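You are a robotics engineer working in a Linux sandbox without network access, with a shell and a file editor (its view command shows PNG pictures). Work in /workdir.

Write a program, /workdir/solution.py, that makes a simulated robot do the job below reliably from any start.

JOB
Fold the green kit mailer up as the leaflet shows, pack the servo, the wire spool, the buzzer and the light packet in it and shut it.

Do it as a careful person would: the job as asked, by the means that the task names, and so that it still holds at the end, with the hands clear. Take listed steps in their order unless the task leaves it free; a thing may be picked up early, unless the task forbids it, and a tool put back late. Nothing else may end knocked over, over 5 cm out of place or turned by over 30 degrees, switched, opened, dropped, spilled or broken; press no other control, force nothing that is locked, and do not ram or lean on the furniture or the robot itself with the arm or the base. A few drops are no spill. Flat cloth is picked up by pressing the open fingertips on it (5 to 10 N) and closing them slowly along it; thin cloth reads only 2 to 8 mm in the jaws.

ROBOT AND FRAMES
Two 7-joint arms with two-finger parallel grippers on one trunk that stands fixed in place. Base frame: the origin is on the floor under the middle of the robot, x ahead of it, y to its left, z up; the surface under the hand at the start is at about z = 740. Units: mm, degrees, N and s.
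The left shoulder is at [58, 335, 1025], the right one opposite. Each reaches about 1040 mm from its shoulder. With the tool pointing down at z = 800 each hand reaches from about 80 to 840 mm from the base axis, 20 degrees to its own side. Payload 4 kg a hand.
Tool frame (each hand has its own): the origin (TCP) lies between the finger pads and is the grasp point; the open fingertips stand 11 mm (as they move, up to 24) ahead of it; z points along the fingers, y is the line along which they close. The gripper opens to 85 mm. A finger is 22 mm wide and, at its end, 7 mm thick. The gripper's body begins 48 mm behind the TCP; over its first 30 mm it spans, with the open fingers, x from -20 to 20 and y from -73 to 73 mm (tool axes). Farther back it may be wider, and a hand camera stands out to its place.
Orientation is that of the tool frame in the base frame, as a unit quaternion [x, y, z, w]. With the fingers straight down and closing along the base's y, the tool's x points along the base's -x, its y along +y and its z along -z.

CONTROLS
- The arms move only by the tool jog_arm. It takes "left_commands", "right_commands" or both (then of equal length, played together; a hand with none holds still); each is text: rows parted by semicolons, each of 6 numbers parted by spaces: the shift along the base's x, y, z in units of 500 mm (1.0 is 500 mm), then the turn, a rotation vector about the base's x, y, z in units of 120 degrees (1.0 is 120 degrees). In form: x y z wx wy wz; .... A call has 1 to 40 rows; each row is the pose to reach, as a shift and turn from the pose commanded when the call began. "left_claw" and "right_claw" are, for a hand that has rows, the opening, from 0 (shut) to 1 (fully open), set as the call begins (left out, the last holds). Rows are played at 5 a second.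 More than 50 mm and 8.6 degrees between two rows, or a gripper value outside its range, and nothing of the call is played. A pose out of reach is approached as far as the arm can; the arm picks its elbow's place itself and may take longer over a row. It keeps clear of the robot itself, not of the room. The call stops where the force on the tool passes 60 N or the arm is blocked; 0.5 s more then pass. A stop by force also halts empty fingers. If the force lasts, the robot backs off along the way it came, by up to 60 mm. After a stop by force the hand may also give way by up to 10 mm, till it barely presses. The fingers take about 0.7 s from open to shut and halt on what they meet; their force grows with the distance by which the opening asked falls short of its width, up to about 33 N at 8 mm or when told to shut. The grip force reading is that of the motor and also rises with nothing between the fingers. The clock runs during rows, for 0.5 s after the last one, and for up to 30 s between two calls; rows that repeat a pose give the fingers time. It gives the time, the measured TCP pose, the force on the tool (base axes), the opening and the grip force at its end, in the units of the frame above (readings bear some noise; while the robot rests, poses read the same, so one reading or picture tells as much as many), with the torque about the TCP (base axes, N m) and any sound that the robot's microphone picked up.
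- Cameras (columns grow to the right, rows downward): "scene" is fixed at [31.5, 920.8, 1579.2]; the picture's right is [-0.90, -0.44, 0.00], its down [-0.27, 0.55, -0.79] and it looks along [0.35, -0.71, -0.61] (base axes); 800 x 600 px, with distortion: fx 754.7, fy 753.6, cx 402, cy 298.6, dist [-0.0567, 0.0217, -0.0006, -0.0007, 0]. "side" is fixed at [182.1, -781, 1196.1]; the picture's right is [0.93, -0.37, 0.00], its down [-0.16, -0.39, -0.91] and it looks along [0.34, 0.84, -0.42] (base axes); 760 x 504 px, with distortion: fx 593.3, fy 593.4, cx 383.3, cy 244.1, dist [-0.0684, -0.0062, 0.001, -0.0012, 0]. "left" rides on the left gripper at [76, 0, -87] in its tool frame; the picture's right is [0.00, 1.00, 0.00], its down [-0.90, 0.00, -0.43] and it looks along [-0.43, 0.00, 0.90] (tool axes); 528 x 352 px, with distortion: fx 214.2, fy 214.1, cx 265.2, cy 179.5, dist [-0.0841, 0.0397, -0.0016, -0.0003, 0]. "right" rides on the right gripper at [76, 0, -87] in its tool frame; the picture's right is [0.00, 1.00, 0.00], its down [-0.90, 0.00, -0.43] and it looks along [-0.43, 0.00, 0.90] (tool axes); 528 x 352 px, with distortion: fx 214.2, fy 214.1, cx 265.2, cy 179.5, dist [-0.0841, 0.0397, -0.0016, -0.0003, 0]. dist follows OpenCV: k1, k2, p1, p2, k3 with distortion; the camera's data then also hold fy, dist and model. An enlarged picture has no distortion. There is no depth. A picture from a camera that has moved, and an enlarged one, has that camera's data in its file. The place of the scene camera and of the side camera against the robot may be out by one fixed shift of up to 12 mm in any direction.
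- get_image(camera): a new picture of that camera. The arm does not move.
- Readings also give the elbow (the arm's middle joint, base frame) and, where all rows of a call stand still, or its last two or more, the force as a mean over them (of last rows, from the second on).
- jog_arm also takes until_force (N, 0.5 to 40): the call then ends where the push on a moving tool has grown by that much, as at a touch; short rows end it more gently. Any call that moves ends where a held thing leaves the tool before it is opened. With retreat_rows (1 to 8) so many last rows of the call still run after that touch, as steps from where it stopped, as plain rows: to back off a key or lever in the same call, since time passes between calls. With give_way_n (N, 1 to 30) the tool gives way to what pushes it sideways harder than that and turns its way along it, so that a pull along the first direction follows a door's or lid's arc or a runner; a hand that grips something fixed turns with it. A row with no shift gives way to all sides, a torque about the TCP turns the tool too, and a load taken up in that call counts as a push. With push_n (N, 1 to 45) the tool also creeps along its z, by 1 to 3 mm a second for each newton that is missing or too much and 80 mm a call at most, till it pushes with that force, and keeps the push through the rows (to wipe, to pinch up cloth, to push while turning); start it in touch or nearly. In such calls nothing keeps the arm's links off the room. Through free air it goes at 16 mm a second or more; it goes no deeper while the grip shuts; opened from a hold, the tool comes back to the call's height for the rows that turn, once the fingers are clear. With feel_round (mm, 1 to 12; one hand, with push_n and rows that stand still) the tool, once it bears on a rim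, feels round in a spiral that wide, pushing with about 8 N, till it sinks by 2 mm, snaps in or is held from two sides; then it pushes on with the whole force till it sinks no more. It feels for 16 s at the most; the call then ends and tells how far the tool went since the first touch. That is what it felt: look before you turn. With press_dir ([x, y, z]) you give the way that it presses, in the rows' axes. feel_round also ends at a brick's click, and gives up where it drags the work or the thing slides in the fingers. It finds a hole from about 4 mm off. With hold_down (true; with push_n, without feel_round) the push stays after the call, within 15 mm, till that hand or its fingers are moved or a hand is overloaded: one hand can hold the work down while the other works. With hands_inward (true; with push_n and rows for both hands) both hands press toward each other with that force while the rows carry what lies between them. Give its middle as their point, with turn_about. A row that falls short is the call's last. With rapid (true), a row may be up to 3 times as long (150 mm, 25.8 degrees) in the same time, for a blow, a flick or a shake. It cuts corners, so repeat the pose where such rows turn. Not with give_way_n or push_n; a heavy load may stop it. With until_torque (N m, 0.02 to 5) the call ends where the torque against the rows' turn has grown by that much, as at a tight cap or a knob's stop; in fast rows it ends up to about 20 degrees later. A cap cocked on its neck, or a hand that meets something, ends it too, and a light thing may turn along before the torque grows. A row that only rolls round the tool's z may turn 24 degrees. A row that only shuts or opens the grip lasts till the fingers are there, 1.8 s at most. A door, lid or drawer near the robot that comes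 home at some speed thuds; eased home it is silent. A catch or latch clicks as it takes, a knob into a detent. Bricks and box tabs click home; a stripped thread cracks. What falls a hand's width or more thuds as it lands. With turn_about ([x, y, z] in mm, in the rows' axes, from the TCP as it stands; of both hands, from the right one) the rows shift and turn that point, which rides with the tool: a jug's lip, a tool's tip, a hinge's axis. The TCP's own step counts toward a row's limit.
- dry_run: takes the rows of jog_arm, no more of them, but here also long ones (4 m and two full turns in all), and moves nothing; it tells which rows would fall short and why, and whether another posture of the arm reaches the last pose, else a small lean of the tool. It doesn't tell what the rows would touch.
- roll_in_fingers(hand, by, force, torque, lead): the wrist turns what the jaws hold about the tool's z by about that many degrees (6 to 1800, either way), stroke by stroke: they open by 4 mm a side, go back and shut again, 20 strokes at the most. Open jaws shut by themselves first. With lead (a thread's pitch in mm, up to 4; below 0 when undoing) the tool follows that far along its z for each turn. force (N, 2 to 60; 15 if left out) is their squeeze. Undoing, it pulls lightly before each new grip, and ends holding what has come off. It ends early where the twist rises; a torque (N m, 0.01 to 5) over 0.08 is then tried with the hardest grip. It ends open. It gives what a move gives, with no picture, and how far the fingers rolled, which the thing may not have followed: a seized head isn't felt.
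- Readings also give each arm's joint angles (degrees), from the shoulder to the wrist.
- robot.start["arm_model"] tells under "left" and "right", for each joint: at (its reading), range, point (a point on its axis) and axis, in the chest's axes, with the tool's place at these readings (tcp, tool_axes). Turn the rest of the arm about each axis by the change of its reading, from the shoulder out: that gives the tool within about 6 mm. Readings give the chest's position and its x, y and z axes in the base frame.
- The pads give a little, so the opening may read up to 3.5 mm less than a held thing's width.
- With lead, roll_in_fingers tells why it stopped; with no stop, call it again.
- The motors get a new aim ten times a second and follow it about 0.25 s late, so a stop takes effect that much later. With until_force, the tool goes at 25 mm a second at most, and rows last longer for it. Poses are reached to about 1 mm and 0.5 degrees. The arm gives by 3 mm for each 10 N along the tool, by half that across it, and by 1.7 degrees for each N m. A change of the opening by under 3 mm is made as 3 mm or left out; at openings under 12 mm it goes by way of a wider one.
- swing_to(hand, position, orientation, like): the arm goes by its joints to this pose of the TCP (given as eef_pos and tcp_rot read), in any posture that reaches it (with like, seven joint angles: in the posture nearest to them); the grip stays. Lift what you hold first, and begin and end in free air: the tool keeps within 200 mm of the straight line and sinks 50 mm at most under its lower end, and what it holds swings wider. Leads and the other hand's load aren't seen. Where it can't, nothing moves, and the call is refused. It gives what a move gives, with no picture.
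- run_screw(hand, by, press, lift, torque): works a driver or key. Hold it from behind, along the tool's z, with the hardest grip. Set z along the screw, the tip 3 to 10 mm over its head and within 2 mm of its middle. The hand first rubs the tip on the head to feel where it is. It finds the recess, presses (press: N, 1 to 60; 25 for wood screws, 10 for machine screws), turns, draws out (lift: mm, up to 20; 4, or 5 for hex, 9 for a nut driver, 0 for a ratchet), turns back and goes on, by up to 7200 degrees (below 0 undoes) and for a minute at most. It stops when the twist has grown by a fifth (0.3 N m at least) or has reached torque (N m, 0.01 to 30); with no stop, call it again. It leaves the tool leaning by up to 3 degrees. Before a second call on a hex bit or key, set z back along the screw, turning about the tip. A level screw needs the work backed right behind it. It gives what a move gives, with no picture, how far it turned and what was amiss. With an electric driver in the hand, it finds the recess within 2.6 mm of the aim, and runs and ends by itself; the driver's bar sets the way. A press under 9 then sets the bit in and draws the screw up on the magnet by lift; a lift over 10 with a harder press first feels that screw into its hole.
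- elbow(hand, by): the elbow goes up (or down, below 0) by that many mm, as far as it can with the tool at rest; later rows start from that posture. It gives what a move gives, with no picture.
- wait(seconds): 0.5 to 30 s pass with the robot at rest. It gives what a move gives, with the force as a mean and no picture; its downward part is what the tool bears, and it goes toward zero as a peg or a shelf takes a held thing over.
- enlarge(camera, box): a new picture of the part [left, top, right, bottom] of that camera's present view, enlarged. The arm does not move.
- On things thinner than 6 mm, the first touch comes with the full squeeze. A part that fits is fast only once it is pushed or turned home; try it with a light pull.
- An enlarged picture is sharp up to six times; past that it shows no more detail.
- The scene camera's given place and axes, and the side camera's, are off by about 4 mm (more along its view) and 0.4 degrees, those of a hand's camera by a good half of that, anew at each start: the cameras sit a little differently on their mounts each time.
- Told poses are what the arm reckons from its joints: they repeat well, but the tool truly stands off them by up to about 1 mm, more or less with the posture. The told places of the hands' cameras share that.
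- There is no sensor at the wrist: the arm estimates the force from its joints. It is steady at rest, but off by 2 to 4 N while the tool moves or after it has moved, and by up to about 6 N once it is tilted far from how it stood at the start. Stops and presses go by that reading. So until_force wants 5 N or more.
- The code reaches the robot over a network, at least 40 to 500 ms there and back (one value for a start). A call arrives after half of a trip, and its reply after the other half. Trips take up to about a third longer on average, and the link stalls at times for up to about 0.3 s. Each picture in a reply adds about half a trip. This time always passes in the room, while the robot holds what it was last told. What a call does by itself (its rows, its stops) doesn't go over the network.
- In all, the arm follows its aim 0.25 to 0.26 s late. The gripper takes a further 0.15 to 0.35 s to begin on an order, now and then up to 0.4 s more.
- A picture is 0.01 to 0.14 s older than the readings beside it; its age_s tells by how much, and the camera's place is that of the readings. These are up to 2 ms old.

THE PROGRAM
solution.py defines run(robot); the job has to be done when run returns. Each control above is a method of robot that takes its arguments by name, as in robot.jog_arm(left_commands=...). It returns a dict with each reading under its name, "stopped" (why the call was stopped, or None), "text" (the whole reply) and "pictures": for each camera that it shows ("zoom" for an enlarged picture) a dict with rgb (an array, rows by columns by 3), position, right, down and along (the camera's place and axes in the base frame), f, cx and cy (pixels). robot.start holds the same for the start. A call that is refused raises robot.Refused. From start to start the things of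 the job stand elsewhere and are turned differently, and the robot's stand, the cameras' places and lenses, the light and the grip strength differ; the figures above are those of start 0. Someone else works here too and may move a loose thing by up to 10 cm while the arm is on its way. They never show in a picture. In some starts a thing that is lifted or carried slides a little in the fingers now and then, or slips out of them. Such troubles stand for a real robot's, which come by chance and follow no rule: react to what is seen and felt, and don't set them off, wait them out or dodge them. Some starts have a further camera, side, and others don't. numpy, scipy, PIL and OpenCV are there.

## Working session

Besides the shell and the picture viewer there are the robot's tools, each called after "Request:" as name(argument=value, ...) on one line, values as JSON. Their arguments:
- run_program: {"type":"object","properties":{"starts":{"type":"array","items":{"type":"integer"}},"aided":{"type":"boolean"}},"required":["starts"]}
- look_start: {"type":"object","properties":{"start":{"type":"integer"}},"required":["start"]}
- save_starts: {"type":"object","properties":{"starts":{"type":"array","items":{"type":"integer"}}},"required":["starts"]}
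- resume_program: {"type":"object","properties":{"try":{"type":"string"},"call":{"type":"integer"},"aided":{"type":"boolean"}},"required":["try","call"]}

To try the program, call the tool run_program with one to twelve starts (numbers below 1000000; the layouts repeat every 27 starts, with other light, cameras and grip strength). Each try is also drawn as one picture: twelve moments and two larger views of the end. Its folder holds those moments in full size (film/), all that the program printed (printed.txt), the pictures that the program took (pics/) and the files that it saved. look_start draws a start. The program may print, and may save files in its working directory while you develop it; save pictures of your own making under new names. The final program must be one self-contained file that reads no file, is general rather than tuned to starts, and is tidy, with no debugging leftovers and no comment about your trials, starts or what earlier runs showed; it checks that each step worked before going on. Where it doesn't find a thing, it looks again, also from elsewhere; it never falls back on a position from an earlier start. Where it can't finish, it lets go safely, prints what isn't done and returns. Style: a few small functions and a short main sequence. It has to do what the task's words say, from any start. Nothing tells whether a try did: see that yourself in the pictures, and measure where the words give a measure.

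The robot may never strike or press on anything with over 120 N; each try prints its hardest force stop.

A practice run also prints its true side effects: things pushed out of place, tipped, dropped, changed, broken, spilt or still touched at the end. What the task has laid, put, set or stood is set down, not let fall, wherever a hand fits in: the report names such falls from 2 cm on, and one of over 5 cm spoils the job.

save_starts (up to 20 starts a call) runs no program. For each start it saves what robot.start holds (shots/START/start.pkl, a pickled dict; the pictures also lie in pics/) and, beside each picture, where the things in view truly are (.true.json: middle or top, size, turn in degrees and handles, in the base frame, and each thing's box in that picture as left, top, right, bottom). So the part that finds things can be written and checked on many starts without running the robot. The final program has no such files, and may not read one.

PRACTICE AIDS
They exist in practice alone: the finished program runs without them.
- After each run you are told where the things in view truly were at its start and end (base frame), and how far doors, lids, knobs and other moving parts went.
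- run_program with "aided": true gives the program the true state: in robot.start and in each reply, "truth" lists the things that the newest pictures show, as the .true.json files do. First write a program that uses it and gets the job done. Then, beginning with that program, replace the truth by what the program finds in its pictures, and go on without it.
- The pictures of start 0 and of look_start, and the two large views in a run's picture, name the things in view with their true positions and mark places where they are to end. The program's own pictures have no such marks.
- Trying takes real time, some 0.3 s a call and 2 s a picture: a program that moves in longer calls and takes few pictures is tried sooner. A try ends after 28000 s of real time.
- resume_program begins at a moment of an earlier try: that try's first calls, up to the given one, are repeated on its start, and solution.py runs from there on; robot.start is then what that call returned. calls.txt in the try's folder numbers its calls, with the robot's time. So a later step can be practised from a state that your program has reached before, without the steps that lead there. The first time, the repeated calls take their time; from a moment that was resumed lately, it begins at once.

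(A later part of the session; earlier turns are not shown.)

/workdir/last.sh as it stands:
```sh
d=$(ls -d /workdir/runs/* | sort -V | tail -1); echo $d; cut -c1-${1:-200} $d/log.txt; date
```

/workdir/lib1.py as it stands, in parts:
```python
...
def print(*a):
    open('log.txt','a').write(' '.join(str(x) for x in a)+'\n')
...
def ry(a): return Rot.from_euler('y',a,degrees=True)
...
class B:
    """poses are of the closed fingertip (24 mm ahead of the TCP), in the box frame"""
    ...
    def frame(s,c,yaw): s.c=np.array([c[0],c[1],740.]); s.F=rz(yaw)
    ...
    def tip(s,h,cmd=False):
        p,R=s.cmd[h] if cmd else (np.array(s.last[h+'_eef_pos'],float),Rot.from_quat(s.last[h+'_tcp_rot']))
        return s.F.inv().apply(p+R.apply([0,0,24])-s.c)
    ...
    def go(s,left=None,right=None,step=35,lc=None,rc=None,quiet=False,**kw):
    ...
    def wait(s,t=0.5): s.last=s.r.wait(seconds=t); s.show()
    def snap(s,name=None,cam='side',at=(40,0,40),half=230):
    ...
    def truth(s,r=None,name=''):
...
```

```bash
cd /workdir; cat lib1.py > solution.py; cat >> solution.py <<'E'
def run(robot):
    b=B(robot,(407,42),-1)
    I=Rot.identity(); H=ry(25); o=H.apply([0,0,-13])
    P=np.array([35,0,0])+o
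    b.go(left=[(P+[0,0,150],H),P+[0,0,20]],right=[((-140,-25,150),I),((-140,-25,12),I)],lc=1,rc=0)
    b.go(left=[P+[0,0,7],P+[0,0,3],P+[0,0,-2],P+[0,0,-2]]); b.truth()
    b.go(right=[(-136,-25,0.3)]*2)
    b.go(right=[(-126,-25,0.3)]*2,step=3); b.truth()
    p=b.tip('right',True); b.wait()
    r=62.5
    for angs in ([2,4,6],[9,12,15],[20,25,30],[35,40,45]):
        b.go(right=[p+[r-r*np.cos(a),0,r*np.sin(a)] for a in np.radians(angs)]); b.snap('a%d'%angs[-1],at=(-90,-30,30),half=120); 
    def release():
        q=b.tip('right',True); b.go(right=[(-150,-25,q[2])],quiet=True); b.truth(name='released'); 
    release()
    for th in (60,75,90,105,120,135):
        a=np.radians(th); R=I
        if th<=90: u,z=-56.5-r*np.cos(a)-3-11,35
        else:
            R=ry(-20); u,z=np.array([-56.5-45*np.cos(a)-3,45*np.sin(a)])-R.apply([11,0,0])[[0,2]]
        b.go(right=[((-150,-25,z if th>60 else 10),R),(u,-25,z)],step=15); b.truth(name='push %d'%th)
        if th==135: b.snap('push')
        release()
        if th in (90,120):
            b.wait(10); b.truth(name='10s')
    b.snap('end')
E
```

```text
(no output)
```

Request:
run_program(starts=[0], aided=true)

```text
start 0: the program ran to its end; ended at 67 s after 30 calls; force stops 0; side effects: kit mailer is still touched; picture: runs/009_start0/film.png
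truly, at the start (base frame, mm): green kit mailer middle [407.0, 42.0, 741.0], turned -91.0 degrees; servo middle [498.0, 348.0, 749.0], turned 148.0 degrees; green kit mailer inside top [411.0, 42.0, 743.0], turned -91.0 degrees; wire spool middle [597.0, 232.0, 750.0], turned 51.0 degrees; buzzer middle [467.0, -369.0, 748.0], turned 72.0 degrees; light packet middle [706.0, -250.0, 749.0], turned -162.0 degrees; green kit mailer right back ear middle [492.0, -79.0, 741.0], turned to 0.0 degrees (shut 90.0, open 0.0); green kit mailer left back ear middle [496.0, 161.0, 741.0], turned to 0.0 degrees (shut 90.0, open 0.0); green kit mailer left inner wall middle [411.0, 242.0, 741.0], turned to 0.0 degrees (shut 90.0, open 0.0); green kit mailer right inner wall middle [404.0, -157.0, 741.0], turned to 0.0 degrees (shut 90.0, open 0.0); green kit mailer left lid wing middle [584.0, 150.0, 741.0], turned to 0.0 degrees (shut 90.0, open 0.0); green kit mailer right wall top middle [404.0, -122.0, 741.0], turned to 0.0 degrees (shut 90.0, open 0.0); green kit mailer right lid wing middle [580.0, -71.0, 741.0], turned to 0.0 degrees (shut 90.0, open 0.0); green kit mailer left wall top middle [410.0, 207.0, 741.0], turned to 0.0 degrees (shut 90.0, open 0.0); green kit mailer right outer wall middle [405.0, -88.0, 741.0], turned to -0.0 degrees (shut 90.0, open 0.0); green kit mailer left outer wall middle [410.0, 172.0, 741.0], turned to -0.0 degrees (shut 90.0, open 0.0)
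truly, at the end (base frame, mm): green kit mailer middle [409.0, 42.0, 741.0], turned -91.0 degrees; servo middle [498.0, 348.0, 749.0], turned 148.0 degrees; green kit mailer inside top [413.0, 42.0, 743.0], turned -91.0 degrees; wire spool middle [597.0, 232.0, 750.0], turned 51.0 degrees; buzzer middle [467.0, -369.0, 748.0], turned 72.0 degrees; light packet middle [706.0, -250.0, 749.0], turned -162.0 degrees; green kit mailer back wall middle [497.0, 40.0, 741.0], turned to 0.0 degrees (shut 90.0, open 0.0); green kit mailer front wall middle [321.0, 43.0, 742.0], turned to 0.7 degrees (shut 90.0, open 0.0); green kit mailer right back ear middle [494.0, -80.0, 742.0], turned to 0.0 degrees (shut 90.0, open 0.0); green kit mailer right front ear middle [321.0, -77.0, 742.0], turned to -0.0 degrees (shut 90.0, open 0.0); green kit mailer left back ear middle [497.0, 160.0, 742.0], turned to 0.1 degrees (shut 90.0, open 0.0); green kit mailer right outer wall middle [407.0, -88.0, 742.0], turned to 0.2 degrees (shut 90.0, open 0.0); green kit mailer lid middle [583.0, 39.0, 742.0], turned to -0.0 degrees (shut 90.0, open 0.0); green kit mailer left outer wall middle [411.0, 172.0, 742.0], turned to 0.0 degrees (shut 90.0, open 0.0); green kit mailer right wall top middle [406.0, -123.0, 742.0], turned to -0.0 degrees (shut 90.0, open 0.0); green kit mailer left front ear middle [324.0, 163.0, 742.0], turned to -0.0 degrees (shut 90.0, open 0.0)
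truly, parts that move: green kit mailer right back ear turns from 90 (shut) to 0 (open) degrees: 0 at the start, 0 to 0 on the way, 0 at the end; green kit mailer left back ear turns from 90 (shut) to 0 (open) degrees: 0 at the start, 0 to 0.1 on the way, 0.1 at the end; green kit mailer left inner wall turns from 90 (shut) to 0 (open) degrees: 0 at the start, 0 to 0 on the way, 0 at the end; green kit mailer right inner wall turns from 90 (shut) to 0 (open) degrees: 0 at the start, 0 to 0 on the way, 0 at the end; green kit mailer left lid wing turns from 90 (shut) to 0 (open) degrees: 0 at the start, 0 to 0 on the way, 0 at the end; green kit mailer right wall top turns from 90 (shut) to 0 (open) degrees: 0 at the start, 0 to 0 on the way, -0 at the end; green kit mailer right lid wing turns from 90 (shut) to 0 (open) degrees: 0 at the start, 0 to 0 on the way, 0 at the end; green kit mailer left wall top turns from 90 (shut) to 0 (open) degrees: 0 at the start, 0 to 0 on the way, -0 at the end
```

```bash
/workdir/last.sh
```

```text
/workdir/runs/009_start0
3.7 l [29.1 -0.6  8.5] F[0.5 0.5 0.1] j[ 10  65 -42  72  23  75 132] r [-140.4  -25.    12.3] F[-0.4  0.1 -1.1] j[ 36  43 -34 113  39  36  84]
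5.4 l [29.3 -1.  -4.9] F[-4.   4.7 18.9] j[ 10  66 -41  72  24  74 132]
   T  box [407.0, 42.0, 741.0] yaw -1.0 tilt 0
6.6 r [-136.8  -25.5    0.4] F[-0.3 -0.   0.1] j[ 36  44 -33 113  41  35  83]
8.5 r [-128.8  -25.7    0.6] F[-3.2  0.9  1.5] j[ 35  45 -33 112  40  36  85]
   T  box [409.0, 42.0, 741.0] yaw -1.0 tilt 0
9.9 l [30.9 -1.8 -5. ] F[-1.2  1.2 16.3] j[ 10  66 -41  72  24  74 132] r [-128.8  -25.7    0.6] F[-3.1  0.8  1.7] j[ 35  45 -33 112  40  36  85]
11.4 r [-128.4  -25.4    6.1] F[-1.6  0.4 -0.5] j[ 35  44 -34 112  40  36  85]
   T a6 box [409.0, 42.0, 742.0] yaw -1.0 tilt 0; FW 4
13.5 r [-124.4  -24.7   16.6] F[-0.3 -0.4 -0.4] j[ 34  43 -35 111  39  38  86]
   T a15 box [409.0, 42.0, 741.0] yaw -1.0 tilt 0; FW 1
15.7 r [-118.   -25.4   32.3] F[-1.2 -0.5 -1.7] j[ 32  42 -37 110  37  40  88]
   T a30 box [409.0, 42.0, 741.0] yaw -1.0 tilt 0; FW 1
17.8 r [-108.   -24.6   44.4] F[-0.4 -0.5 -1.9] j[ 30  41 -38 108  36  43  91]
   T a45 box [409.0, 42.0, 741.0] yaw -1.0 tilt 0; FW 1
   T released box [409.0, 42.0, 741.0] yaw -1.0 tilt 0; FW 1
21.8 r [-102.   -24.8   35.1] F[ 0.4  1.1 -1.3] j[ 30  42 -37 108  37  42  90]
   T push 60 box [409.0, 42.0, 741.0] yaw -1.0 tilt 0; FW 1
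   T released box [409.0, 42.0, 741.0] yaw -1.0 tilt 0; FW 1
25.3 r [-87.1 -25.   35.1] F[-1.6  0.7 -0.1] j[ 28  43 -38 106  37  43  92]
   T push 75 box [409.0, 42.0, 741.0] yaw -1.0 tilt 0; FW 1
   T released box [409.0, 42.0, 741.0] yaw -1.0 tilt 0; FW 1
28.9 r [-71.4 -24.7  35.1] F[-0.6 -0.2 -1. ] j[ 27  44 -37 105  37  44  95]
   T push 90 box [409.0, 42.0, 741.0] yaw -1.0 tilt 0; FW 1
   T released box [409.0, 42.0, 741.0] yaw -1.0 tilt 0; FW 1
41.3 l [31.1 -2.  -5.1] F[-1.   0.9 16.2] j[ 10  66 -41  72  24  74 132] r [-150.2  -25.8   35. ] F[ 1.8  0.5 -1.3] j[ 35  40 -36 113  37  39  83]
   T 10s box [409.0, 42.0, 741.0] yaw -1.0 tilt 0; FW 1
44.3 r [-58.  -25.1  39.7] F[0.4 0.1 1.1] j[ 56  36 -10 116  52  31  69]
   T push 105 box [409.0, 42.0, 741.0] yaw -1.0 tilt 0; FW 1
   T released box [409.0, 42.0, 741.0] yaw -1.0 tilt 0; FW 1
48.5 r [-47.7 -25.2  35.1] F[-2.   0.7 -1.6] j[ 55  37  -9 115  53  30  70]
   T push 120 box [409.0, 42.0, 741.0] yaw -1.0 tilt 0; FW 1
   T released box [409.0, 42.0, 741.0] yaw -1.0 tilt 0; FW 1
61.0 l [31.1 -2.1 -5.1] F[-0.8  0.8 16.1] j[ 10  66 -41  72  24  74 132] r [-150.1  -25.5   35.6] F[-0.2  0.7  0.6] j[ 70  34  -9 122  53  32  54]
   T 10s box [409.0, 42.0, 741.0] yaw -1.0 tilt 0; FW 1
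63.6 r [-38.3 -25.8  28.1] F[-1.3  1.4 -0.6] j[ 54  38 -10 115  55  30  69]
   T push 135 box [409.0, 42.0, 741.0] yaw -1.0 tilt 0; FW 1
   T push box [409.0, 42.0, 741.0] yaw -1.0 tilt 0; FW 1
   T released box [409.0, 42.0, 741.0] yaw -1.0 tilt 0; FW 1
   T end box [409.0, 42.0, 741.0] yaw -1.0 tilt 0; FW 1
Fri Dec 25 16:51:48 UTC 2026
```

```bash
cd /workdir; cat lib1.py > solution.py; cat >> solution.py <<'E'
def run(robot):
    b=B(robot,(407,42),-1)
    I=Rot.identity(); H=ry(20); o=H.apply([0,0,13])
    P=np.array([35,0,0])-o
    b.go(left=[(P+[0,0,150],H),P+[0,0,20]],right=[((-140,-25,150),I),((-140,-25,12),I)],lc=1,rc=0)
    b.go(left=[P+[0,0,7],P+[-1.5,0,1],P+[-3,0,-5],P+[-3,0,-5]]); b.truth()
    b.go(right=[(-136,-25,0.3)]*2)
    b.go(right=[(-123,-25,0.3)]*2,step=3); b.truth()
    p=b.tip('right',True); b.wait()
    r=62.5
    for angs in ([2,4,6],[9,12,15],[20,25,30],[35,40,45]):
        b.go(right=[p+[r-r*np.cos(a),0,r*np.sin(a)] for a in np.radians(angs)]); b.snap('a%d'%angs[-1],at=(-90,-30,30),half=120); 
    def release():
        q=b.tip('right',True); b.go(right=[(-150,-25,q[2])],quiet=True); b.truth(name='released'); 
    release()
    for th in (60,75,90,105,120,135):
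        a=np.radians(th); R=I
        if th<=90: u,z=-56.5-r*np.cos(a)-3-11,35
        else:
            R=ry(-20); u,z=np.array([-56.5-45*np.cos(a)-3,45*np.sin(a)])-R.apply([11,0,0])[[0,2]]
        b.go(right=[((-150,-25,z if th>60 else 10),R),(u,-25,z)],step=15); b.truth(name='push %d'%th)
        if th==135: b.snap('push')
        release()
        if th in (90,120):
            b.wait(10); b.truth(name='10s')
    b.snap('end')
E
```

```text
(no output)
```

Request:
run_program(starts=[0], aided=true)

```text
start 0: the program ran to its end; ended at 66 s after 30 calls; force stops 0; side effects: kit mailer is still touched; picture: runs/010_start0/film.png
truly, at the start (base frame, mm): green kit mailer middle [407.0, 42.0, 741.0], turned -91.0 degrees; servo middle [498.0, 348.0, 749.0], turned 148.0 degrees; green kit mailer inside top [411.0, 42.0, 743.0], turned -91.0 degrees; wire spool middle [597.0, 232.0, 750.0], turned 51.0 degrees; buzzer middle [467.0, -369.0, 748.0], turned 72.0 degrees; light packet middle [706.0, -250.0, 749.0], turned -162.0 degrees; green kit mailer right back ear middle [492.0, -79.0, 741.0], turned to 0.0 degrees (shut 90.0, open 0.0); green kit mailer left back ear middle [496.0, 161.0, 741.0], turned to 0.0 degrees (shut 90.0, open 0.0); green kit mailer left inner wall middle [411.0, 242.0, 741.0], turned to 0.0 degrees (shut 90.0, open 0.0); green kit mailer right inner wall middle [404.0, -157.0, 741.0], turned to 0.0 degrees (shut 90.0, open 0.0); green kit mailer left lid wing middle [584.0, 150.0, 741.0], turned to 0.0 degrees (shut 90.0, open 0.0); green kit mailer right wall top middle [404.0, -122.0, 741.0], turned to 0.0 degrees (shut 90.0, open 0.0); green kit mailer right lid wing middle [580.0, -71.0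, 741.0], turned to 0.0 degrees (shut 90.0, open 0.0); green kit mailer left wall top middle [410.0, 207.0, 741.0], turned to 0.0 degrees (shut 90.0, open 0.0); green kit mailer right outer wall middle [405.0, -88.0, 741.0], turned to -0.0 degrees (shut 90.0, open 0.0); green kit mailer left outer wall middle [410.0, 172.0, 741.0], turned to -0.0 degrees (shut 90.0, open 0.0)
truly, at the end (base frame, mm): green kit mailer middle [412.0, 41.0, 741.0], turned -91.0 degrees; servo middle [498.0, 348.0, 749.0], turned 148.0 degrees; green kit mailer inside top [416.0, 41.0, 743.0], turned -91.0 degrees; wire spool middle [597.0, 232.0, 750.0], turned 51.0 degrees; buzzer middle [467.0, -369.0, 748.0], turned 72.0 degrees; light packet middle [706.0, -250.0, 749.0], turned -162.0 degrees; green kit mailer back wall middle [500.0, 40.0, 741.0], turned to 0.0 degrees (shut 90.0, open 0.0); green kit mailer front wall middle [325.0, 42.0, 747.0], turned to 10.8 degrees (shut 90.0, open 0.0); green kit mailer right back ear middle [498.0, -80.0, 742.0], turned to 0.2 degrees (shut 90.0, open 0.0); green kit mailer left back ear middle [500.0, 160.0, 742.0], turned to 0.1 degrees (shut 90.0, open 0.0); green kit mailer right front ear middle [325.0, -78.0, 747.0], turned to -0.0 degrees (shut 90.0, open 0.0); green kit mailer right outer wall middle [411.0, -89.0, 742.0], turned to 0.3 degrees (shut 90.0, open 0.0); green kit mailer left outer wall middle [413.0, 171.0, 742.0], turned to 0.3 degrees (shut 90.0, open 0.0); green kit mailer lid middle [587.0, 39.0, 742.0], turned to -0.0 degrees (shut 90.0, open 0.0); green kit mailer left front ear middle [327.0, 162.0, 747.0], turned to -0.0 degrees (shut 90.0, open 0.0); green kit mailer right wall top middle [411.0, -124.0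, 742.0], turned to -0.0 degrees (shut 90.0, open 0.0)
truly, parts that move: green kit mailer right back ear turns from 90 (shut) to 0 (open) degrees: 0 at the start, 0 to 0.2 on the way, 0.2 at the end; green kit mailer left back ear turns from 90 (shut) to 0 (open) degrees: 0 at the start, 0 to 0.1 on the way, 0.1 at the end; green kit mailer left inner wall turns from 90 (shut) to 0 (open) degrees: 0 at the start, 0 to 0 on the way, 0 at the end; green kit mailer right inner wall turns from 90 (shut) to 0 (open) degrees: 0 at the start, 0 to 0 on the way, 0 at the end; green kit mailer left lid wing turns from 90 (shut) to 0 (open) degrees: 0 at the start, 0 to 0 on the way, 0 at the end; green kit mailer right wall top turns from 90 (shut) to 0 (open) degrees: 0 at the start, 0 to 0 on the way, -0 at the end; green kit mailer right lid wing turns from 90 (shut) to 0 (open) degrees: 0 at the start, 0 to 0 on the way, 0 at the end; green kit mailer left wall top turns from 90 (shut) to 0 (open) degrees: 0 at the start, 0 to 0 on the way, -0 at the end
```

```bash
/workdir/last.sh
```

```text
/workdir/runs/010_start0
3.7 l [30.4 -0.2  7.8] F[0.5 0.1 0.3] j[ 10  62 -41  78  25  69 129] r [-141.1  -25.    12. ] F[-0.1  0.6 -1.1] j[ 36  43 -34 113  39  36  83]
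5.4 l [30.2 -0.7 -6.5] F[-1.3  5.5 22.4] j[ 10  63 -41  78  26  67 129]
   T  box [407.0, 42.0, 741.0] yaw -1.0 tilt 0
6.6 r [-136.8  -25.4    0.5] F[-0.1  0.1  0.1] j[ 36  44 -33 113  41  35  83]
8.7 r [-128.9  -25.3    0.3] F[-8.6  1.   2.2] j[ 35  45 -34 112  40  36  85]
   T  box [408.0, 42.0, 741.0] yaw -1.0 tilt 0
10.0 l [31.3 -1.3 -6.8] F[ 0.4  3.3 20.5] j[ 10  63 -41  78  26  67 129] r [-128.8  -25.3    0.3] F[-8.5  1.1  2.2] j[ 35  45 -34 112  40  36  85]
11.5 r [-128.6  -25.8    5.1] F[-6.5 -0.4 -1. ] j[ 34  44 -34 111  40  37  86]
   T a6 box [409.0, 42.0, 742.0] yaw -1.0 tilt 0; FW 4
13.6 r [-127.   -25.9   14.9] F[-8.2 -1.1 -1.3] j[ 33  44 -35 111  38  39  87]
   T a15 box [409.0, 41.0, 744.0] yaw -1.0 tilt 2; BW 2; FW 8
15.8 r [-123.   -26.6   29.9] F[-12.8  -2.2  -1.6] j[ 32  42 -37 110  37  41  89]
   T a30 box [411.0, 41.0, 747.0] yaw -1.0 tilt 5; BW 5; FW 12; ROW 1; LOW 1
17.8 r [-96.4 -23.7  46.4] F[-0.   0.2 -1.5] j[ 29  42 -38 107  36  44  92]
   T a45 box [414.0, 41.0, 741.0] yaw 0.0 tilt 0; FW 11
   T released box [414.0, 41.0, 741.0] yaw -1.0 tilt 0; FW 11
21.9 r [-101.8  -24.4   34.7] F[-0.   1.1 -1.4] j[ 30  42 -37 108  38  42  90]
   T push 60 box [413.0, 41.0, 741.0] yaw -1.0 tilt 0; FW 11
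   T released box [413.0, 41.0, 741.0] yaw -1.0 tilt 0; FW 11
25.3 r [-87.2 -25.   34.6] F[-1.8  1.1  0. ] j[ 28  43 -38 107  38  43  92]
   T push 75 box [413.0, 41.0, 741.0] yaw -1.0 tilt 0; FW 11
   T released box [413.0, 41.0, 741.0] yaw -1.0 tilt 0; FW 11
28.9 r [-70.6 -24.7  35.4] F[-0.7 -0.2 -0.7] j[ 28  44 -37 105  37  44  95]
   T push 90 box [413.0, 41.0, 741.0] yaw -1.0 tilt 0; FW 11
   T released box [413.0, 41.0, 741.0] yaw -1.0 tilt 0; FW 11
41.3 l [34.9 -1.5 -6.9] F[ 5.1  0.8 18.2] j[ 11  63 -40  78  26  67 129] r [-150.1  -25.    35.2] F[ 1.8  0.5 -1.4] j[ 36  40 -36 113  37  39  83]
   T 10s box [413.0, 41.0, 741.0] yaw -1.0 tilt 0; FW 11
44.1 r [-58.4 -25.   39.5] F[-0.4  0.7  1.5] j[ 57  36 -10 116  53  30  68]
   T push 105 box [413.0, 41.0, 741.0] yaw -1.0 tilt 0; FW 11
   T released box [413.0, 41.0, 741.0] yaw -1.0 tilt 0; FW 11
48.0 r [-47.2 -24.9  35.3] F[-2.1  0.6  0.3] j[ 56  36  -9 116  54  30  69]
   T push 120 box [413.0, 41.0, 741.0] yaw -1.0 tilt 0; FW 11
   T released box [412.0, 41.0, 741.0] yaw -1.0 tilt 0; FW 11
60.3 l [34.4 -1.4 -6.9] F[ 4.3  0.8 18.4] j[ 11  63 -40  78  26  67 129] r [-149.8  -24.8   35.1] F[0.5 0.1 0.3] j[ 70  34  -9 122  54  31  52]
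   T 10s box [412.0, 41.0, 741.0] yaw -1.0 tilt 0; FW 11
63.0 r [-37.5 -25.2  27.5] F[-0.8 -0.6  0.1] j[ 55  38  -8 115  54  28  69]
   T push 135 box [412.0, 41.0, 741.0] yaw -1.0 tilt 0; FW 11
   T push box [412.0, 41.0, 741.0] yaw -1.0 tilt 0; FW 11
   T released box [412.0, 41.0, 741.0] yaw -1.0 tilt 0; FW 11
   T end box [412.0, 41.0, 741.0] yaw -1.0 tilt 0; FW 11
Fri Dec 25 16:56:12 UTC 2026
```

```bash
cd /workdir; cat lib1.py > solution.py; cat >> solution.py <<'E'
def run(robot):
    b=B(robot,(407,42),-1)
    I=Rot.identity(); H=ry(25)
    P=np.array([-5,-25,0])
    b.go(left=[(P+[0,0,150],H),P+[0,0,20]],right=[((-140,-25,150),I),((-140,-25,12),I)],lc=0,rc=0)
    b.go(left=[P+[0,0,7],P+[-1.5,0,1],P+[-3,0,-5],P+[-3,0,-5]]); b.truth()
    b.go(right=[(-136,-25,0.3)]*2)
    b.go(right=[(-123,-25,0.3)]*2,step=3); b.truth()
    p=b.tip('right',True); b.wait()
    r=62.5
    for angs in ([2,4,6],[9,12,15],[20,25,30],[35,40,45]):
        b.go(right=[p+[r-r*np.cos(a),0,r*np.sin(a)] for a in np.radians(angs)]); b.snap('a%d'%angs[-1],at=(-90,-30,30),half=120); 
    def release():
        q=b.tip('right',True); b.go(right=[(-150,-25,q[2])],quiet=True); b.truth(name='released'); 
    release()
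    b.go(left=[P+[0,0,20],(35,-25,20),(35,-25,5),(33,-25,-3),(33,-25,-3)])
    for th in (60,75,90,105,120,135):
        a=np.radians(th); R=I
        if th<=90: u,z=-56.5-r*np.cos(a)-3-11,35
        else:
            R=ry(-20); u,z=np.array([-56.5-45*np.cos(a)-3,45*np.sin(a)])-R.apply([11,0,0])[[0,2]]
        b.go(right=[((-150,-25,z if th>60 else 10),R)]+([(-110,-25,30)] if th==60 else [])+[(u,-25,z)],step=15); b.truth(name='push %d'%th)
        if th==135: b.snap('push')
        release()
        if th in (90,120):
            b.wait(10); b.truth(name='10s')
    b.snap('end')
E
```

```text
(no output)
```

Request:
run_program(starts=[0], aided=true)

```text
start 0: the program ran to its end; ended at 69 s after 31 calls; force stops 0; side effects: kit mailer is still touched; picture: runs/011_start0/film.png
truly, at the start (base frame, mm): green kit mailer middle [407.0, 42.0, 741.0], turned -91.0 degrees; servo middle [498.0, 348.0, 749.0], turned 148.0 degrees; green kit mailer inside top [411.0, 42.0, 743.0], turned -91.0 degrees; wire spool middle [597.0, 232.0, 750.0], turned 51.0 degrees; buzzer middle [467.0, -369.0, 748.0], turned 72.0 degrees; light packet middle [706.0, -250.0, 749.0], turned -162.0 degrees; green kit mailer right back ear middle [492.0, -79.0, 741.0], turned to 0.0 degrees (shut 90.0, open 0.0); green kit mailer left back ear middle [496.0, 161.0, 741.0], turned to 0.0 degrees (shut 90.0, open 0.0); green kit mailer left inner wall middle [411.0, 242.0, 741.0], turned to 0.0 degrees (shut 90.0, open 0.0); green kit mailer right inner wall middle [404.0, -157.0, 741.0], turned to 0.0 degrees (shut 90.0, open 0.0); green kit mailer left lid wing middle [584.0, 150.0, 741.0], turned to 0.0 degrees (shut 90.0, open 0.0); green kit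 mailer right wall top middle [404.0, -122.0, 741.0], turned to 0.0 degrees (shut 90.0, open 0.0); green kit mailer right lid wing middle [580.0, -71.0, 741.0], turned to 0.0 degrees (shut 90.0, open 0.0); green kit mailer left wall top middle [410.0, 207.0, 741.0], turned to 0.0 degrees (shut 90.0, open 0.0); green kit mailer right outer wall middle [405.0, -88.0, 741.0], turned to -0.0 degrees (shut 90.0, open 0.0); green kit mailer left outer wall middle [410.0, 172.0, 741.0], turned to -0.0 degrees (shut 90.0, open 0.0)
truly, at the end (base frame, mm): green kit mailer middle [410.0, 40.0, 741.0], turned -91.0 degrees; servo middle [498.0, 348.0, 749.0], turned 148.0 degrees; green kit mailer inside top [414.0, 40.0, 743.0], turned -91.0 degrees; wire spool middle [597.0, 232.0, 750.0], turned 51.0 degrees; buzzer middle [467.0, -369.0, 748.0], turned 72.0 degrees; light packet middle [706.0, -250.0, 749.0], turned -162.0 degrees; green kit mailer back wall middle [499.0, 38.0, 741.0], turned to 0.0 degrees (shut 90.0, open 0.0); green kit mailer front wall middle [323.0, 42.0, 742.0], turned to 0.0 degrees (shut 90.0, open 0.0); green kit mailer right back ear middle [495.0, -82.0, 742.0], turned to 0.1 degrees (shut 90.0, open 0.0); green kit mailer right outer wall middle [408.0, -90.0, 742.0], turned to 0.1 degrees (shut 90.0, open 0.0); green kit mailer right front ear middle [322.0, -78.0, 742.0], turned to 0.0 degrees (shut 90.0, open 0.0); green kit mailer lid middle [585.0, 37.0, 742.0], turned to -0.0 degrees (shut 90.0, open 0.0); green kit mailer right wall top middle [407.0, -125.0, 742.0], turned to -0.0 degrees (shut 90.0, open 0.0); green kit mailer left back ear middle [499.0, 158.0, 742.0], turned to 0.0 degrees (shut 90.0, open 0.0); green kit mailer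 left outer wall middle [413.0, 170.0, 742.0], turned to 0.0 degrees (shut 90.0, open 0.0); green kit mailer right lid wing middle [583.0, -73.0, 742.0], turned to 0.0 degrees (shut 90.0, open 0.0)
truly, parts that move: green kit mailer right back ear turns from 90 (shut) to 0 (open) degrees: 0 at the start, 0 to 0.1 on the way, 0.1 at the end; green kit mailer left back ear turns from 90 (shut) to 0 (open) degrees: 0 at the start, 0 to 0 on the way, 0 at the end; green kit mailer left inner wall turns from 90 (shut) to 0 (open) degrees: 0 at the start, 0 to 0 on the way, 0 at the end; green kit mailer right inner wall turns from 90 (shut) to 0 (open) degrees: 0 at the start, 0 to 0 on the way, 0 at the end; green kit mailer left lid wing turns from 90 (shut) to 0 (open) degrees: 0 at the start, 0 to 0 on the way, 0 at the end; green kit mailer right wall top turns from 90 (shut) to 0 (open) degrees: 0 at the start, 0 to 0 on the way, -0 at the end; green kit mailer right lid wing turns from 90 (shut) to 0 (open) degrees: 0 at the start, 0 to 0 on the way, 0 at the end; green kit mailer left wall top turns from 90 (shut) to 0 (open) degrees: 0 at the start, 0 to 0 on the way, 0 at the end
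```

```bash
/workdir/last.sh
```

```text
/workdir/runs/011_start0
3.7 l [ -5.1 -25.7  19.3] F[ 0.2 -0.5  0.4] j[ 12  62 -42  76  22  72 128] r [-140.9  -24.9   12. ] F[-0.7 -0.1 -0.7] j[ 36  43 -34 113  39  36  83]
5.4 l [ -5.9 -24.9   6.9] F[-0.8  6.  25.5] j[ 13  63 -42  77  22  71 128]
   T  box [407.0, 42.0, 741.0] yaw -1.0 tilt 0
6.7 r [-137.1  -25.5    0.1] F[-0.5 -0.1  0.3] j[ 37  44 -32 113  41  35  82]
8.7 r [-129.   -25.2    0.5] F[-8.6  0.   1.4] j[ 35  45 -33 112  40  36  85]
   T  box [408.0, 42.0, 741.0] yaw -1.0 tilt 0
10.1 l [ -4.9 -25.4   6.8] F[ 0.5  5.  25.1] j[ 13  63 -42  77  22  70 128] r [-128.9  -25.2    0.5] F[-8.7  0.   1.4] j[ 35  45 -33 112  40  36  85]
11.5 r [-128.9  -25.5    5.4] F[-7.3  0.9 -1.2] j[ 34  44 -34 112  40  37  85]
   T a6 box [409.0, 42.0, 741.0] yaw -1.0 tilt 0; FW 4
13.6 r [-127.   -25.4   15. ] F[-7.6 -0.4 -2.4] j[ 34  43 -35 111  39  38  86]
   T a15 box [409.0, 42.0, 741.0] yaw -1.0 tilt 0
15.8 r [-114.5  -25.1   32. ] F[-1.1 -0.7 -1.4] j[ 32  42 -36 110  37  41  88]
   T a30 box [409.0, 42.0, 741.0] yaw -1.0 tilt 0
17.8 r [-105.8  -25.1   44.7] F[-0.3 -0.3 -2. ] j[ 30  41 -38 108  36  43  91]
   T a45 box [409.0, 42.0, 741.0] yaw -1.0 tilt 0
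   T released box [409.0, 42.0, 741.0] yaw -1.0 tilt 0
21.7 l [ 31.8 -25.4   6.8] F[-7.7  9.6 43.5] j[ 13  67 -41  67  23  77 131]
24.0 r [-102.4  -24.7   35. ] F[-0.   1.  -0.7] j[ 30  42 -37 108  37  42  90]
   T push 60 box [409.0, 42.0, 741.0] yaw -1.0 tilt 0
   T released box [409.0, 41.0, 741.0] yaw -1.0 tilt 0
27.4 r [-87.7 -24.8  34.8] F[-0.1 -0.1  0.9] j[ 29  43 -37 107  36  43  93]
   T push 75 box [409.0, 41.0, 741.0] yaw -1.0 tilt 0
   T released box [409.0, 41.0, 741.0] yaw -1.0 tilt 0
31.8 r [-70.3 -24.5  35.4] F[ 0.1  0.4 -1.1] j[ 27  44 -37 104  37  44  95]
   T push 90 box [410.0, 41.0, 741.0] yaw -1.0 tilt 0
   T released box [410.0, 41.0, 741.0] yaw -1.0 tilt 0
44.1 l [ 32.3 -26.4   6.7] F[-6.6  8.1 42.9] j[ 13  67 -42  67  23  77 131] r [-150.   -24.9   35.1] F[ 0.8  1.8 -0.5] j[ 35  40 -36 113  37  39  84]
   T 10s box [410.0, 41.0, 741.0] yaw -1.0 tilt 0
46.9 r [-58.8 -24.9  39.1] F[0.8 0.4 0.5] j[ 56  36 -10 116  53  30  69]
   T push 105 box [410.0, 41.0, 741.0] yaw -1.0 tilt 0
   T released box [410.0, 41.0, 741.0] yaw -1.0 tilt 0
50.9 r [-47.  -24.7  35.1] F[-0.1  0.5  1.6] j[ 55  37  -9 115  53  30  70]
   T push 120 box [410.0, 41.0, 741.0] yaw -1.0 tilt 0
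   T released box [410.0, 40.0, 741.0] yaw -1.0 tilt 0
63.2 l [ 32.9 -26.9   6.7] F[-5.7  7.  42.3] j[ 13  66 -42  67  23  77 131] r [-149.9  -25.4   34.8] F[-1.2  0.9  0.3] j[ 70  34  -9 122  54  31  54]
   T 10s box [410.0, 40.0, 741.0] yaw -1.0 tilt 0
65.8 r [-38.5 -25.   27.4] F[-0.7  0.5  0.2] j[ 54  38 -10 115  55  29  69]
   T push 135 box [410.0, 40.0, 741.0] yaw -1.0 tilt 0
   T push box [410.0, 40.0, 741.0] yaw -1.0 tilt 0
   T released box [410.0, 40.0, 741.0] yaw -1.0 tilt 0
   T end box [410.0, 40.0, 741.0] yaw -1.0 tilt 0
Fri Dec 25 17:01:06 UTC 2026
```

```bash
cd /workdir; cat > mont.py <<'E'
import sys,glob,cv2,numpy as np,os,re
# usage: mont.py [run-number|-] cols width pattern...
runs=sorted(glob.glob('/workdir/runs/*'),key=lambda d:int(os.path.basename(d).split('_')[0]))
d=runs[-1] if sys.argv[1]=='-' else [r for r in runs if int(os.path.basename(r).split('_')[0])==int(sys.argv[1])][0]
cols=int(sys.argv[2]); w=int(sys.argv[3]); fs=[]
for p in sys.argv[4:]: fs+=sorted(glob.glob(d+'/'+p+'.png'))
ims=[]
for f in fs:
    im=cv2.resize(cv2.imread(f),(w,w*2//3),interpolation=cv2.INTER_AREA); cv2.putText(im,os.path.basename(f)[:-4],(4,14),0,0.5,(255,0,255),1); ims.append(im)
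while len(ims)%cols: ims.append(ims[0]*0)
cv2.imwrite('/workdir/pics/m.png',np.vstack([np.hstack(ims[i:i+cols]) for i in range(0,len(ims),cols)])); print(d,len(fs))
E
python3 mont.py - 2 560 's0[1-4]*'
```

```text
/workdir/runs/011_start0 4
```

View /workdir/pics/m.png

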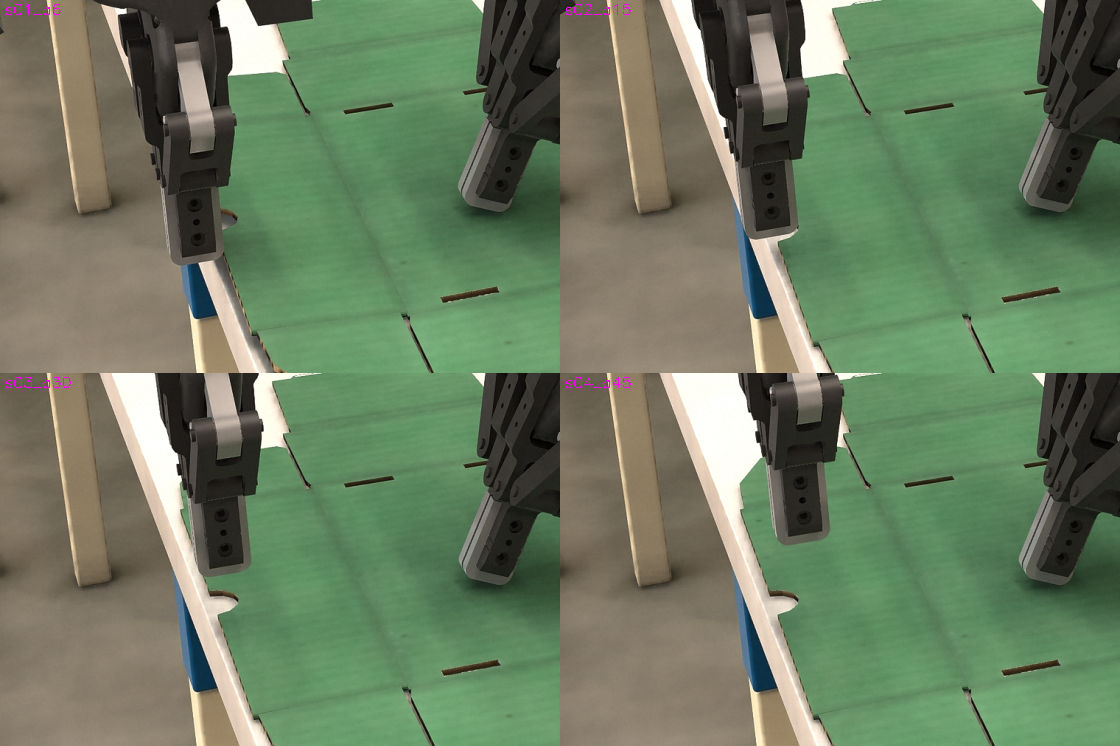

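```bash
cd /workdir; cat lib1.py > solution.py; cat >> solution.py <<'E'
def run(robot):
    b=B(robot,(407,42),-1)
    I=Rot.identity(); H=ry(25)
    b.go(left=[((0,0,150),I),(0,0,0)],right=[((-175,-25,150),I)],lc=1,rc=0)
    b.go(left=[(0,0,-10),(0,0,-15),(0,0,-15)]); b.truth()
    b.go(left=[(-25,0,-15)]*2,step=5); b.truth()
    b.go(left=[(-25,0,30)]); b.truth()
    T=[t for t in b.last['truth'] if t['name']=='green kit mailer'][0]; b.frame(T['centre'],T['yaw']+90)
    P=np.array([20,-25,0])
    b.go(left=[(P+[0,0,40],H),P+[0,0,20]],right=[((-150,-25,50),ry(-30)),(-150,-25,-15)],lc=0,rc=0)
    b.go(left=[P+[0,0,7],P+[-1.5,0,1],P+[-3,0,-4],P+[-3,0,-4]]); b.truth()
    b.go(right=[(-118,-25,-15)]*2); b.snap('under',at=(-90,-30,30),half=120)
    R=ry(-30); c=R.apply([11,0,0])
    def at(th,r=52): 
        a=np.radians(th); return np.array([-56.5-r*np.cos(a)-1.5*np.sin(a),-25,1.5+r*np.sin(a)-1.5*np.cos(a)])-c
    prev=-10
    for th in (3,6,10,15,20,30,45,60,75,90,105,120,135):
        lo=max(-8,prev-35)
        b.go(right=[at(t) for t in np.arange(lo,th,8)]+[at(th)]*2,quiet=False); b.truth(name='push %d'%th)
        if th in (60,135): b.snap('push',at=(-60,-30,30),half=120)
        b.go(right=[at(t) for t in np.arange(th,max(-8,th-35),-8)]+[at(max(-8,th-35))]*2); b.truth(name='rel')
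        prev=th
        if th in (90,120):
            b.wait(15); b.truth(name='15s')
    b.go(right=[(-150,-25,60)]); b.truth()
    b.snap('end')
E
```

```text
(no output)
```

Request:
run_program(starts=[0], aided=true)

```text
start 0: the program ran to its end; ended at 107 s after 40 calls; force stops 0; side effects: kit mailer is still touched; picture: runs/012_start0/film.png
truly, at the start (base frame, mm): green kit mailer middle [407.0, 42.0, 741.0], turned -91.0 degrees; servo middle [498.0, 348.0, 749.0], turned 148.0 degrees; green kit mailer inside top [411.0, 42.0, 743.0], turned -91.0 degrees; wire spool middle [597.0, 232.0, 750.0], turned 51.0 degrees; buzzer middle [467.0, -369.0, 748.0], turned 72.0 degrees; light packet middle [706.0, -250.0, 749.0], turned -162.0 degrees; green kit mailer right back ear middle [492.0, -79.0, 741.0], turned to 0.0 degrees (shut 90.0, open 0.0); green kit mailer left back ear middle [496.0, 161.0, 741.0], turned to 0.0 degrees (shut 90.0, open 0.0); green kit mailer left inner wall middle [411.0, 242.0, 741.0], turned to 0.0 degrees (shut 90.0, open 0.0); green kit mailer right inner wall middle [404.0, -157.0, 741.0], turned to 0.0 degrees (shut 90.0, open 0.0); green kit mailer left lid wing middle [584.0, 150.0, 741.0], turned to 0.0 degrees (shut 90.0, open 0.0); green kit mailer right wall top middle [404.0, -122.0, 741.0], turned to 0.0 degrees (shut 90.0, open 0.0); green kit mailer right lid wing middle [580.0, -71.0, 741.0], turned to 0.0 degrees (shut 90.0, open 0.0); green kit mailer left wall top middle [410.0, 207.0, 741.0], turned to 0.0 degrees (shut 90.0, open 0.0); green kit mailer right outer wall middle [405.0, -88.0, 741.0], turned to -0.0 degrees (shut 90.0, open 0.0); green kit mailer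 left outer wall middle [410.0, 172.0, 741.0], turned to -0.0 degrees (shut 90.0, open 0.0)
truly, at the end (base frame, mm): green kit mailer middle [388.0, 41.0, 741.0], turned -91.0 degrees; servo middle [498.0, 348.0, 749.0], turned 148.0 degrees; green kit mailer inside top [392.0, 41.0, 743.0], turned -91.0 degrees; wire spool middle [597.0, 232.0, 750.0], turned 51.0 degrees; buzzer middle [467.0, -369.0, 748.0], turned 72.0 degrees; light packet middle [706.0, -250.0, 749.0], turned -162.0 degrees; green kit mailer back wall middle [476.0, 39.0, 742.0], turned to 0.0 degrees (shut 90.0, open 0.0); green kit mailer front wall middle [321.0, 42.0, 771.0], turned to 70.6 degrees (shut 90.0, open 0.0); green kit mailer right outer wall middle [386.0, -89.0, 742.0], turned to 0.1 degrees (shut 90.0, open 0.0); green kit mailer right back ear middle [472.0, -81.0, 742.0], turned to 0.2 degrees (shut 90.0, open 0.0); green kit mailer right front ear middle [319.0, -78.0, 770.0], turned to 0.0 degrees (shut 90.0, open 0.0); green kit mailer right wall top middle [385.0, -124.0, 742.0], turned to -0.0 degrees (shut 90.0, open 0.0); green kit mailer lid middle [563.0, 37.0, 742.0], turned to -0.0 degrees (shut 90.0, open 0.0); green kit mailer left back ear middle [477.0, 159.0, 742.0], turned to 0.2 degrees (shut 90.0, open 0.0); green kit mailer left outer wall middle [391.0, 171.0, 742.0], turned to 0.0 degrees (shut 90.0, open 0.0); green kit mailer right lid wing middle [561.0, -73.0, 742.0], turned to 0.0 degrees (shut 90.0, open 0.0)
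truly, parts that move: green kit mailer right back ear turns from 90 (shut) to 0 (open) degrees: 0 at the start, 0 to 0.2 on the way, 0.2 at the end; green kit mailer left back ear turns from 90 (shut) to 0 (open) degrees: 0 at the start, 0 to 0.2 on the way, 0.2 at the end; green kit mailer left inner wall turns from 90 (shut) to 0 (open) degrees: 0 at the start, 0 to 0 on the way, 0 at the end; green kit mailer right inner wall turns from 90 (shut) to 0 (open) degrees: 0 at the start, 0 to 0 on the way, 0 at the end; green kit mailer left lid wing turns from 90 (shut) to 0 (open) degrees: 0 at the start, 0 to 0 on the way, 0 at the end; green kit mailer right wall top turns from 90 (shut) to 0 (open) degrees: 0 at the start, 0 to 0 on the way, -0 at the end; green kit mailer right lid wing turns from 90 (shut) to 0 (open) degrees: 0 at the start, 0 to 0 on the way, 0 at the end; green kit mailer left wall top turns from 90 (shut) to 0 (open) degrees: 0 at the start, 0 to 0 on the way, -0 at the end
```

```bash
/workdir/last.sh | sed 's/ j\[[^]]*\]//g'
```

```text
/workdir/runs/012_start0
3.5 l [-0.5 -1.3  0.2] F[-0.4 -0.3  1.4] r [-175.3  -25.1  149.7] F[0.6 1.1 1.1]
5.0 l [  0.4  -0.6 -10.5] F[-3.2  1.8 13. ]
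   T  box [407.0, 42.0, 741.0] yaw -1.0 tilt 0
7.1 l [-22.   -1.3 -10.8] F[2.1 0.5 8.6]
   T  box [388.0, 42.0, 741.0] yaw -1.0 tilt 0
8.3 l [-25.9   0.   30. ] F[-0.1 -0.6 -0.2]
   T  box [387.0, 42.0, 741.0] yaw -1.0 tilt 0
10.8 l [ 19.4 -25.2  19.8] F[ 0.9 -0.6  1.1] r [-150.3  -25.2  -14.6] F[-1.8  0.1  1.7]
12.5 l [ 19.4 -25.2   6.9] F[ 0.3  5.  23. ]
   T  box [387.0, 42.0, 741.0] yaw -1.0 tilt 0
13.7 r [-121.5  -25.4  -15.7] F[-6.8 -0.9  0.5]
   T under box [387.0, 42.0, 741.0] yaw -1.0 tilt 0
16.0 r [-120.6  -25.4   -4.3] F[-5.3 -0.2 -3.3]
   T push 3 box [388.0, 42.0, 741.0] yaw -1.0 tilt 0; FW 11
17.7 r [-121.3  -25.   -13.3] F[-7.4 -0.9  0.5]
   T rel box [388.0, 42.0, 741.0] yaw -1.0 tilt 0; FW 3
19.4 r [-119.8  -25.2   -1.7] F[-4.5 -0.5 -2.9]
   T push 6 box [388.0, 42.0, 742.0] yaw -1.0 tilt 0; FW 13
21.0 r [-121.1  -25.2  -12.8] F[-5.9 -1.2  1.1]
   T rel box [388.0, 42.0, 741.0] yaw -1.0 tilt 0; FW 3
22.9 r [-119.2  -25.3    2.1] F[-3.7  0.4 -2.6]
   T push 10 box [388.0, 41.0, 742.0] yaw -1.0 tilt 1; FW 15; BW 1
24.8 r [-121.   -25.2  -12.5] F[-6.9 -1.1  1.8]
   T rel box [388.0, 41.0, 741.0] yaw -1.0 tilt 0; FW 3
26.6 r [-118.4  -25.3    6.2] F[-3.5  1.1 -3.3]
   T push 15 box [388.0, 41.0, 743.0] yaw -1.0 tilt 2; FW 16; BW 2
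28.5 r [-120.2  -24.7  -12.4] F[-4.8  0.1  1.2]
   T rel box [388.0, 41.0, 741.0] yaw -1.0 tilt 0; FW 4
30.6 r [-117.1  -25.3   11.1] F[-4.1 -0.5 -2.6]
   T push 20 box [388.0, 41.0, 743.0] yaw -1.0 tilt 2; FW 21; BW 2
32.6 r [-118.3  -25.3  -12.5] F[-1.7  1.7  1.3]
   T rel box [388.0, 41.0, 741.0] yaw -1.0 tilt 0; FW 8
34.9 r [-113.1  -25.6   19.5] F[-3.3  0.  -2.9]
   T push 30 box [388.0, 41.0, 743.0] yaw -1.0 tilt 1; FW 30; BW 1
37.2 r [-117.6  -25.6   -9.9] F[-1.5  1.1  0.6]
   T rel box [388.0, 41.0, 741.0] yaw -1.0 tilt 0; FW 12
39.9 r [-105.2  -25.6   30.8] F[-4.4 -0.3 -1.9]
   T push 45 box [388.0, 41.0, 742.0] yaw -1.0 tilt 0; FW 44
42.1 r [-118.   -25.2    3.4] F[-2.   0.9  1.3]
   T rel box [388.0, 41.0, 741.0] yaw -1.0 tilt 0; FW 20
44.8 r [-94.1 -25.5  40.6] F[-4.3 -0.7 -2.2]
   T push 60 box [388.0, 41.0, 742.0] yaw -1.0 tilt 0; FW 58
   T push box [388.0, 41.0, 742.0] yaw -1.0 tilt 0; FW 58
47.6 r [-114.3  -25.5   16.7] F[0.7 0.6 1.5]
   T rel box [388.0, 41.0, 741.0] yaw -1.0 tilt 0; FW 30
50.3 r [-83.  -25.2  46.2] F[-5.4 -0.7 -0.3]
   T push 75 box [388.0, 41.0, 741.0] yaw -1.0 tilt 0; FW 71
52.6 r [-107.7  -25.5   28.5] F[-2.5  0.8 -1.1]
   T rel box [388.0, 41.0, 741.0] yaw -1.0 tilt 0; FW 42
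55.3 r [-69.1 -25.3  49.1] F[-4.1 -1.5  4. ]
   T push 90 box [388.0, 41.0, 741.0] yaw -1.0 tilt 0; FW 87
57.5 r [-97.6 -24.8  38.1] F[ 0.3  0.9 -0.1]
   T rel box [388.0, 41.0, 741.0] yaw -1.0 tilt 0; FW 54
73.4 l [ 20.3 -26.    6.9] F[ 1.2  2.5 22.1] r [-97.9 -24.8  38.1] F[-0.   0.7 -0.2]
   T 15s box [388.0, 41.0, 741.0] yaw -1.0 tilt 0; FW 54
76.1 r [-55.6 -24.8  48.4] F[-4.5  0.7  2.5]
   T push 105 box [388.0, 41.0, 741.0] yaw -1.0 tilt 0; FW 101
78.4 r [-85.9 -25.2  44.5] F[-1.4  0.8  1. ]
   T rel box [388.0, 41.0, 741.0] yaw -1.0 tilt 0; FW 68
81.2 r [-41.9 -24.7  43.4] F[-3.1  0.2  3.4]
   T push 120 box [388.0, 41.0, 741.0] yaw -1.0 tilt 0; FW 117
83.5 r [-72.8 -25.5  48. ] F[-0.9 -1.   0.8]
   T rel box [388.0, 41.0, 741.0] yaw -1.0 tilt 0; FW 83
99.4 l [ 20.2 -26.5   6.8] F[ 1.2  2.1 22.1] r [-73.1 -25.4  48. ] F[-0.8 -0.4  0.8]
   T 15s box [388.0, 41.0, 741.0] yaw -1.0 tilt 0; FW 82
102.0 r [-30.6 -25.1  35.3] F[-3.4 -0.8  2.1]
   T push 135 box [388.0, 41.0, 741.0] yaw -1.0 tilt 0; FW 132
   T push box [388.0, 41.0, 741.0] yaw -1.0 tilt 0; FW 132
104.8 r [-59.5 -25.4  47.6] F[-1.1  0.2 -0.7]
   T rel box [388.0, 41.0, 741.0] yaw -1.0 tilt 0; FW 97
106.5 r [-150.7  -25.2   60.1] F[-1.  -0.1  0.8]
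   T  box [388.0, 41.0, 741.0] yaw -1.0 tilt 0; FW 71
   T end box [388.0, 41.0, 741.0] yaw -1.0 tilt 0; FW 71
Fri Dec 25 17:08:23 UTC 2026
```

```bash
cd /workdir; cat lib1.py > solution.py; cat >> solution.py <<'E'
def run(robot):
    b=B(robot,(388,41),-1)
    b.snap('start')
    R=ry(-30); c=R.apply([11,0,0])
    def at(th,r=48): 
        a=np.radians(th); 
        cc=c if th<140 else R.apply([-11,0,0])*0+c*(1-min(1,(th-140)/20)*2)
        return np.array([-56.5-r*np.cos(a)-1.5*np.sin(a),-25,1.5+r*np.sin(a)-1.5*np.cos(a)])-cc
    b.go(left=[(25,-25,20),(45,-25,20),(45,-25,7),(43,-25,-2),(43,-25,-2)])
    for th,t in ((135,0),(135,20),(135,0),(150,0),(165,0),(175,0),(175,10)):
        b.go(right=[at(t) for t in np.arange(50,th,8)]+[at(th)]*2); b.truth(name='push %d'%th)
        if t: b.wait(t)
        if th==175: b.snap('push',at=(-30,-30,30),half=120)
        b.go(right=[at(t) for t in np.arange(th,45,-8)]+[at(45)]*2); b.truth(name='rel')
    b.wait(30); b.truth()
    b.wait(30); b.truth()
E
```

```text
(no output)
```

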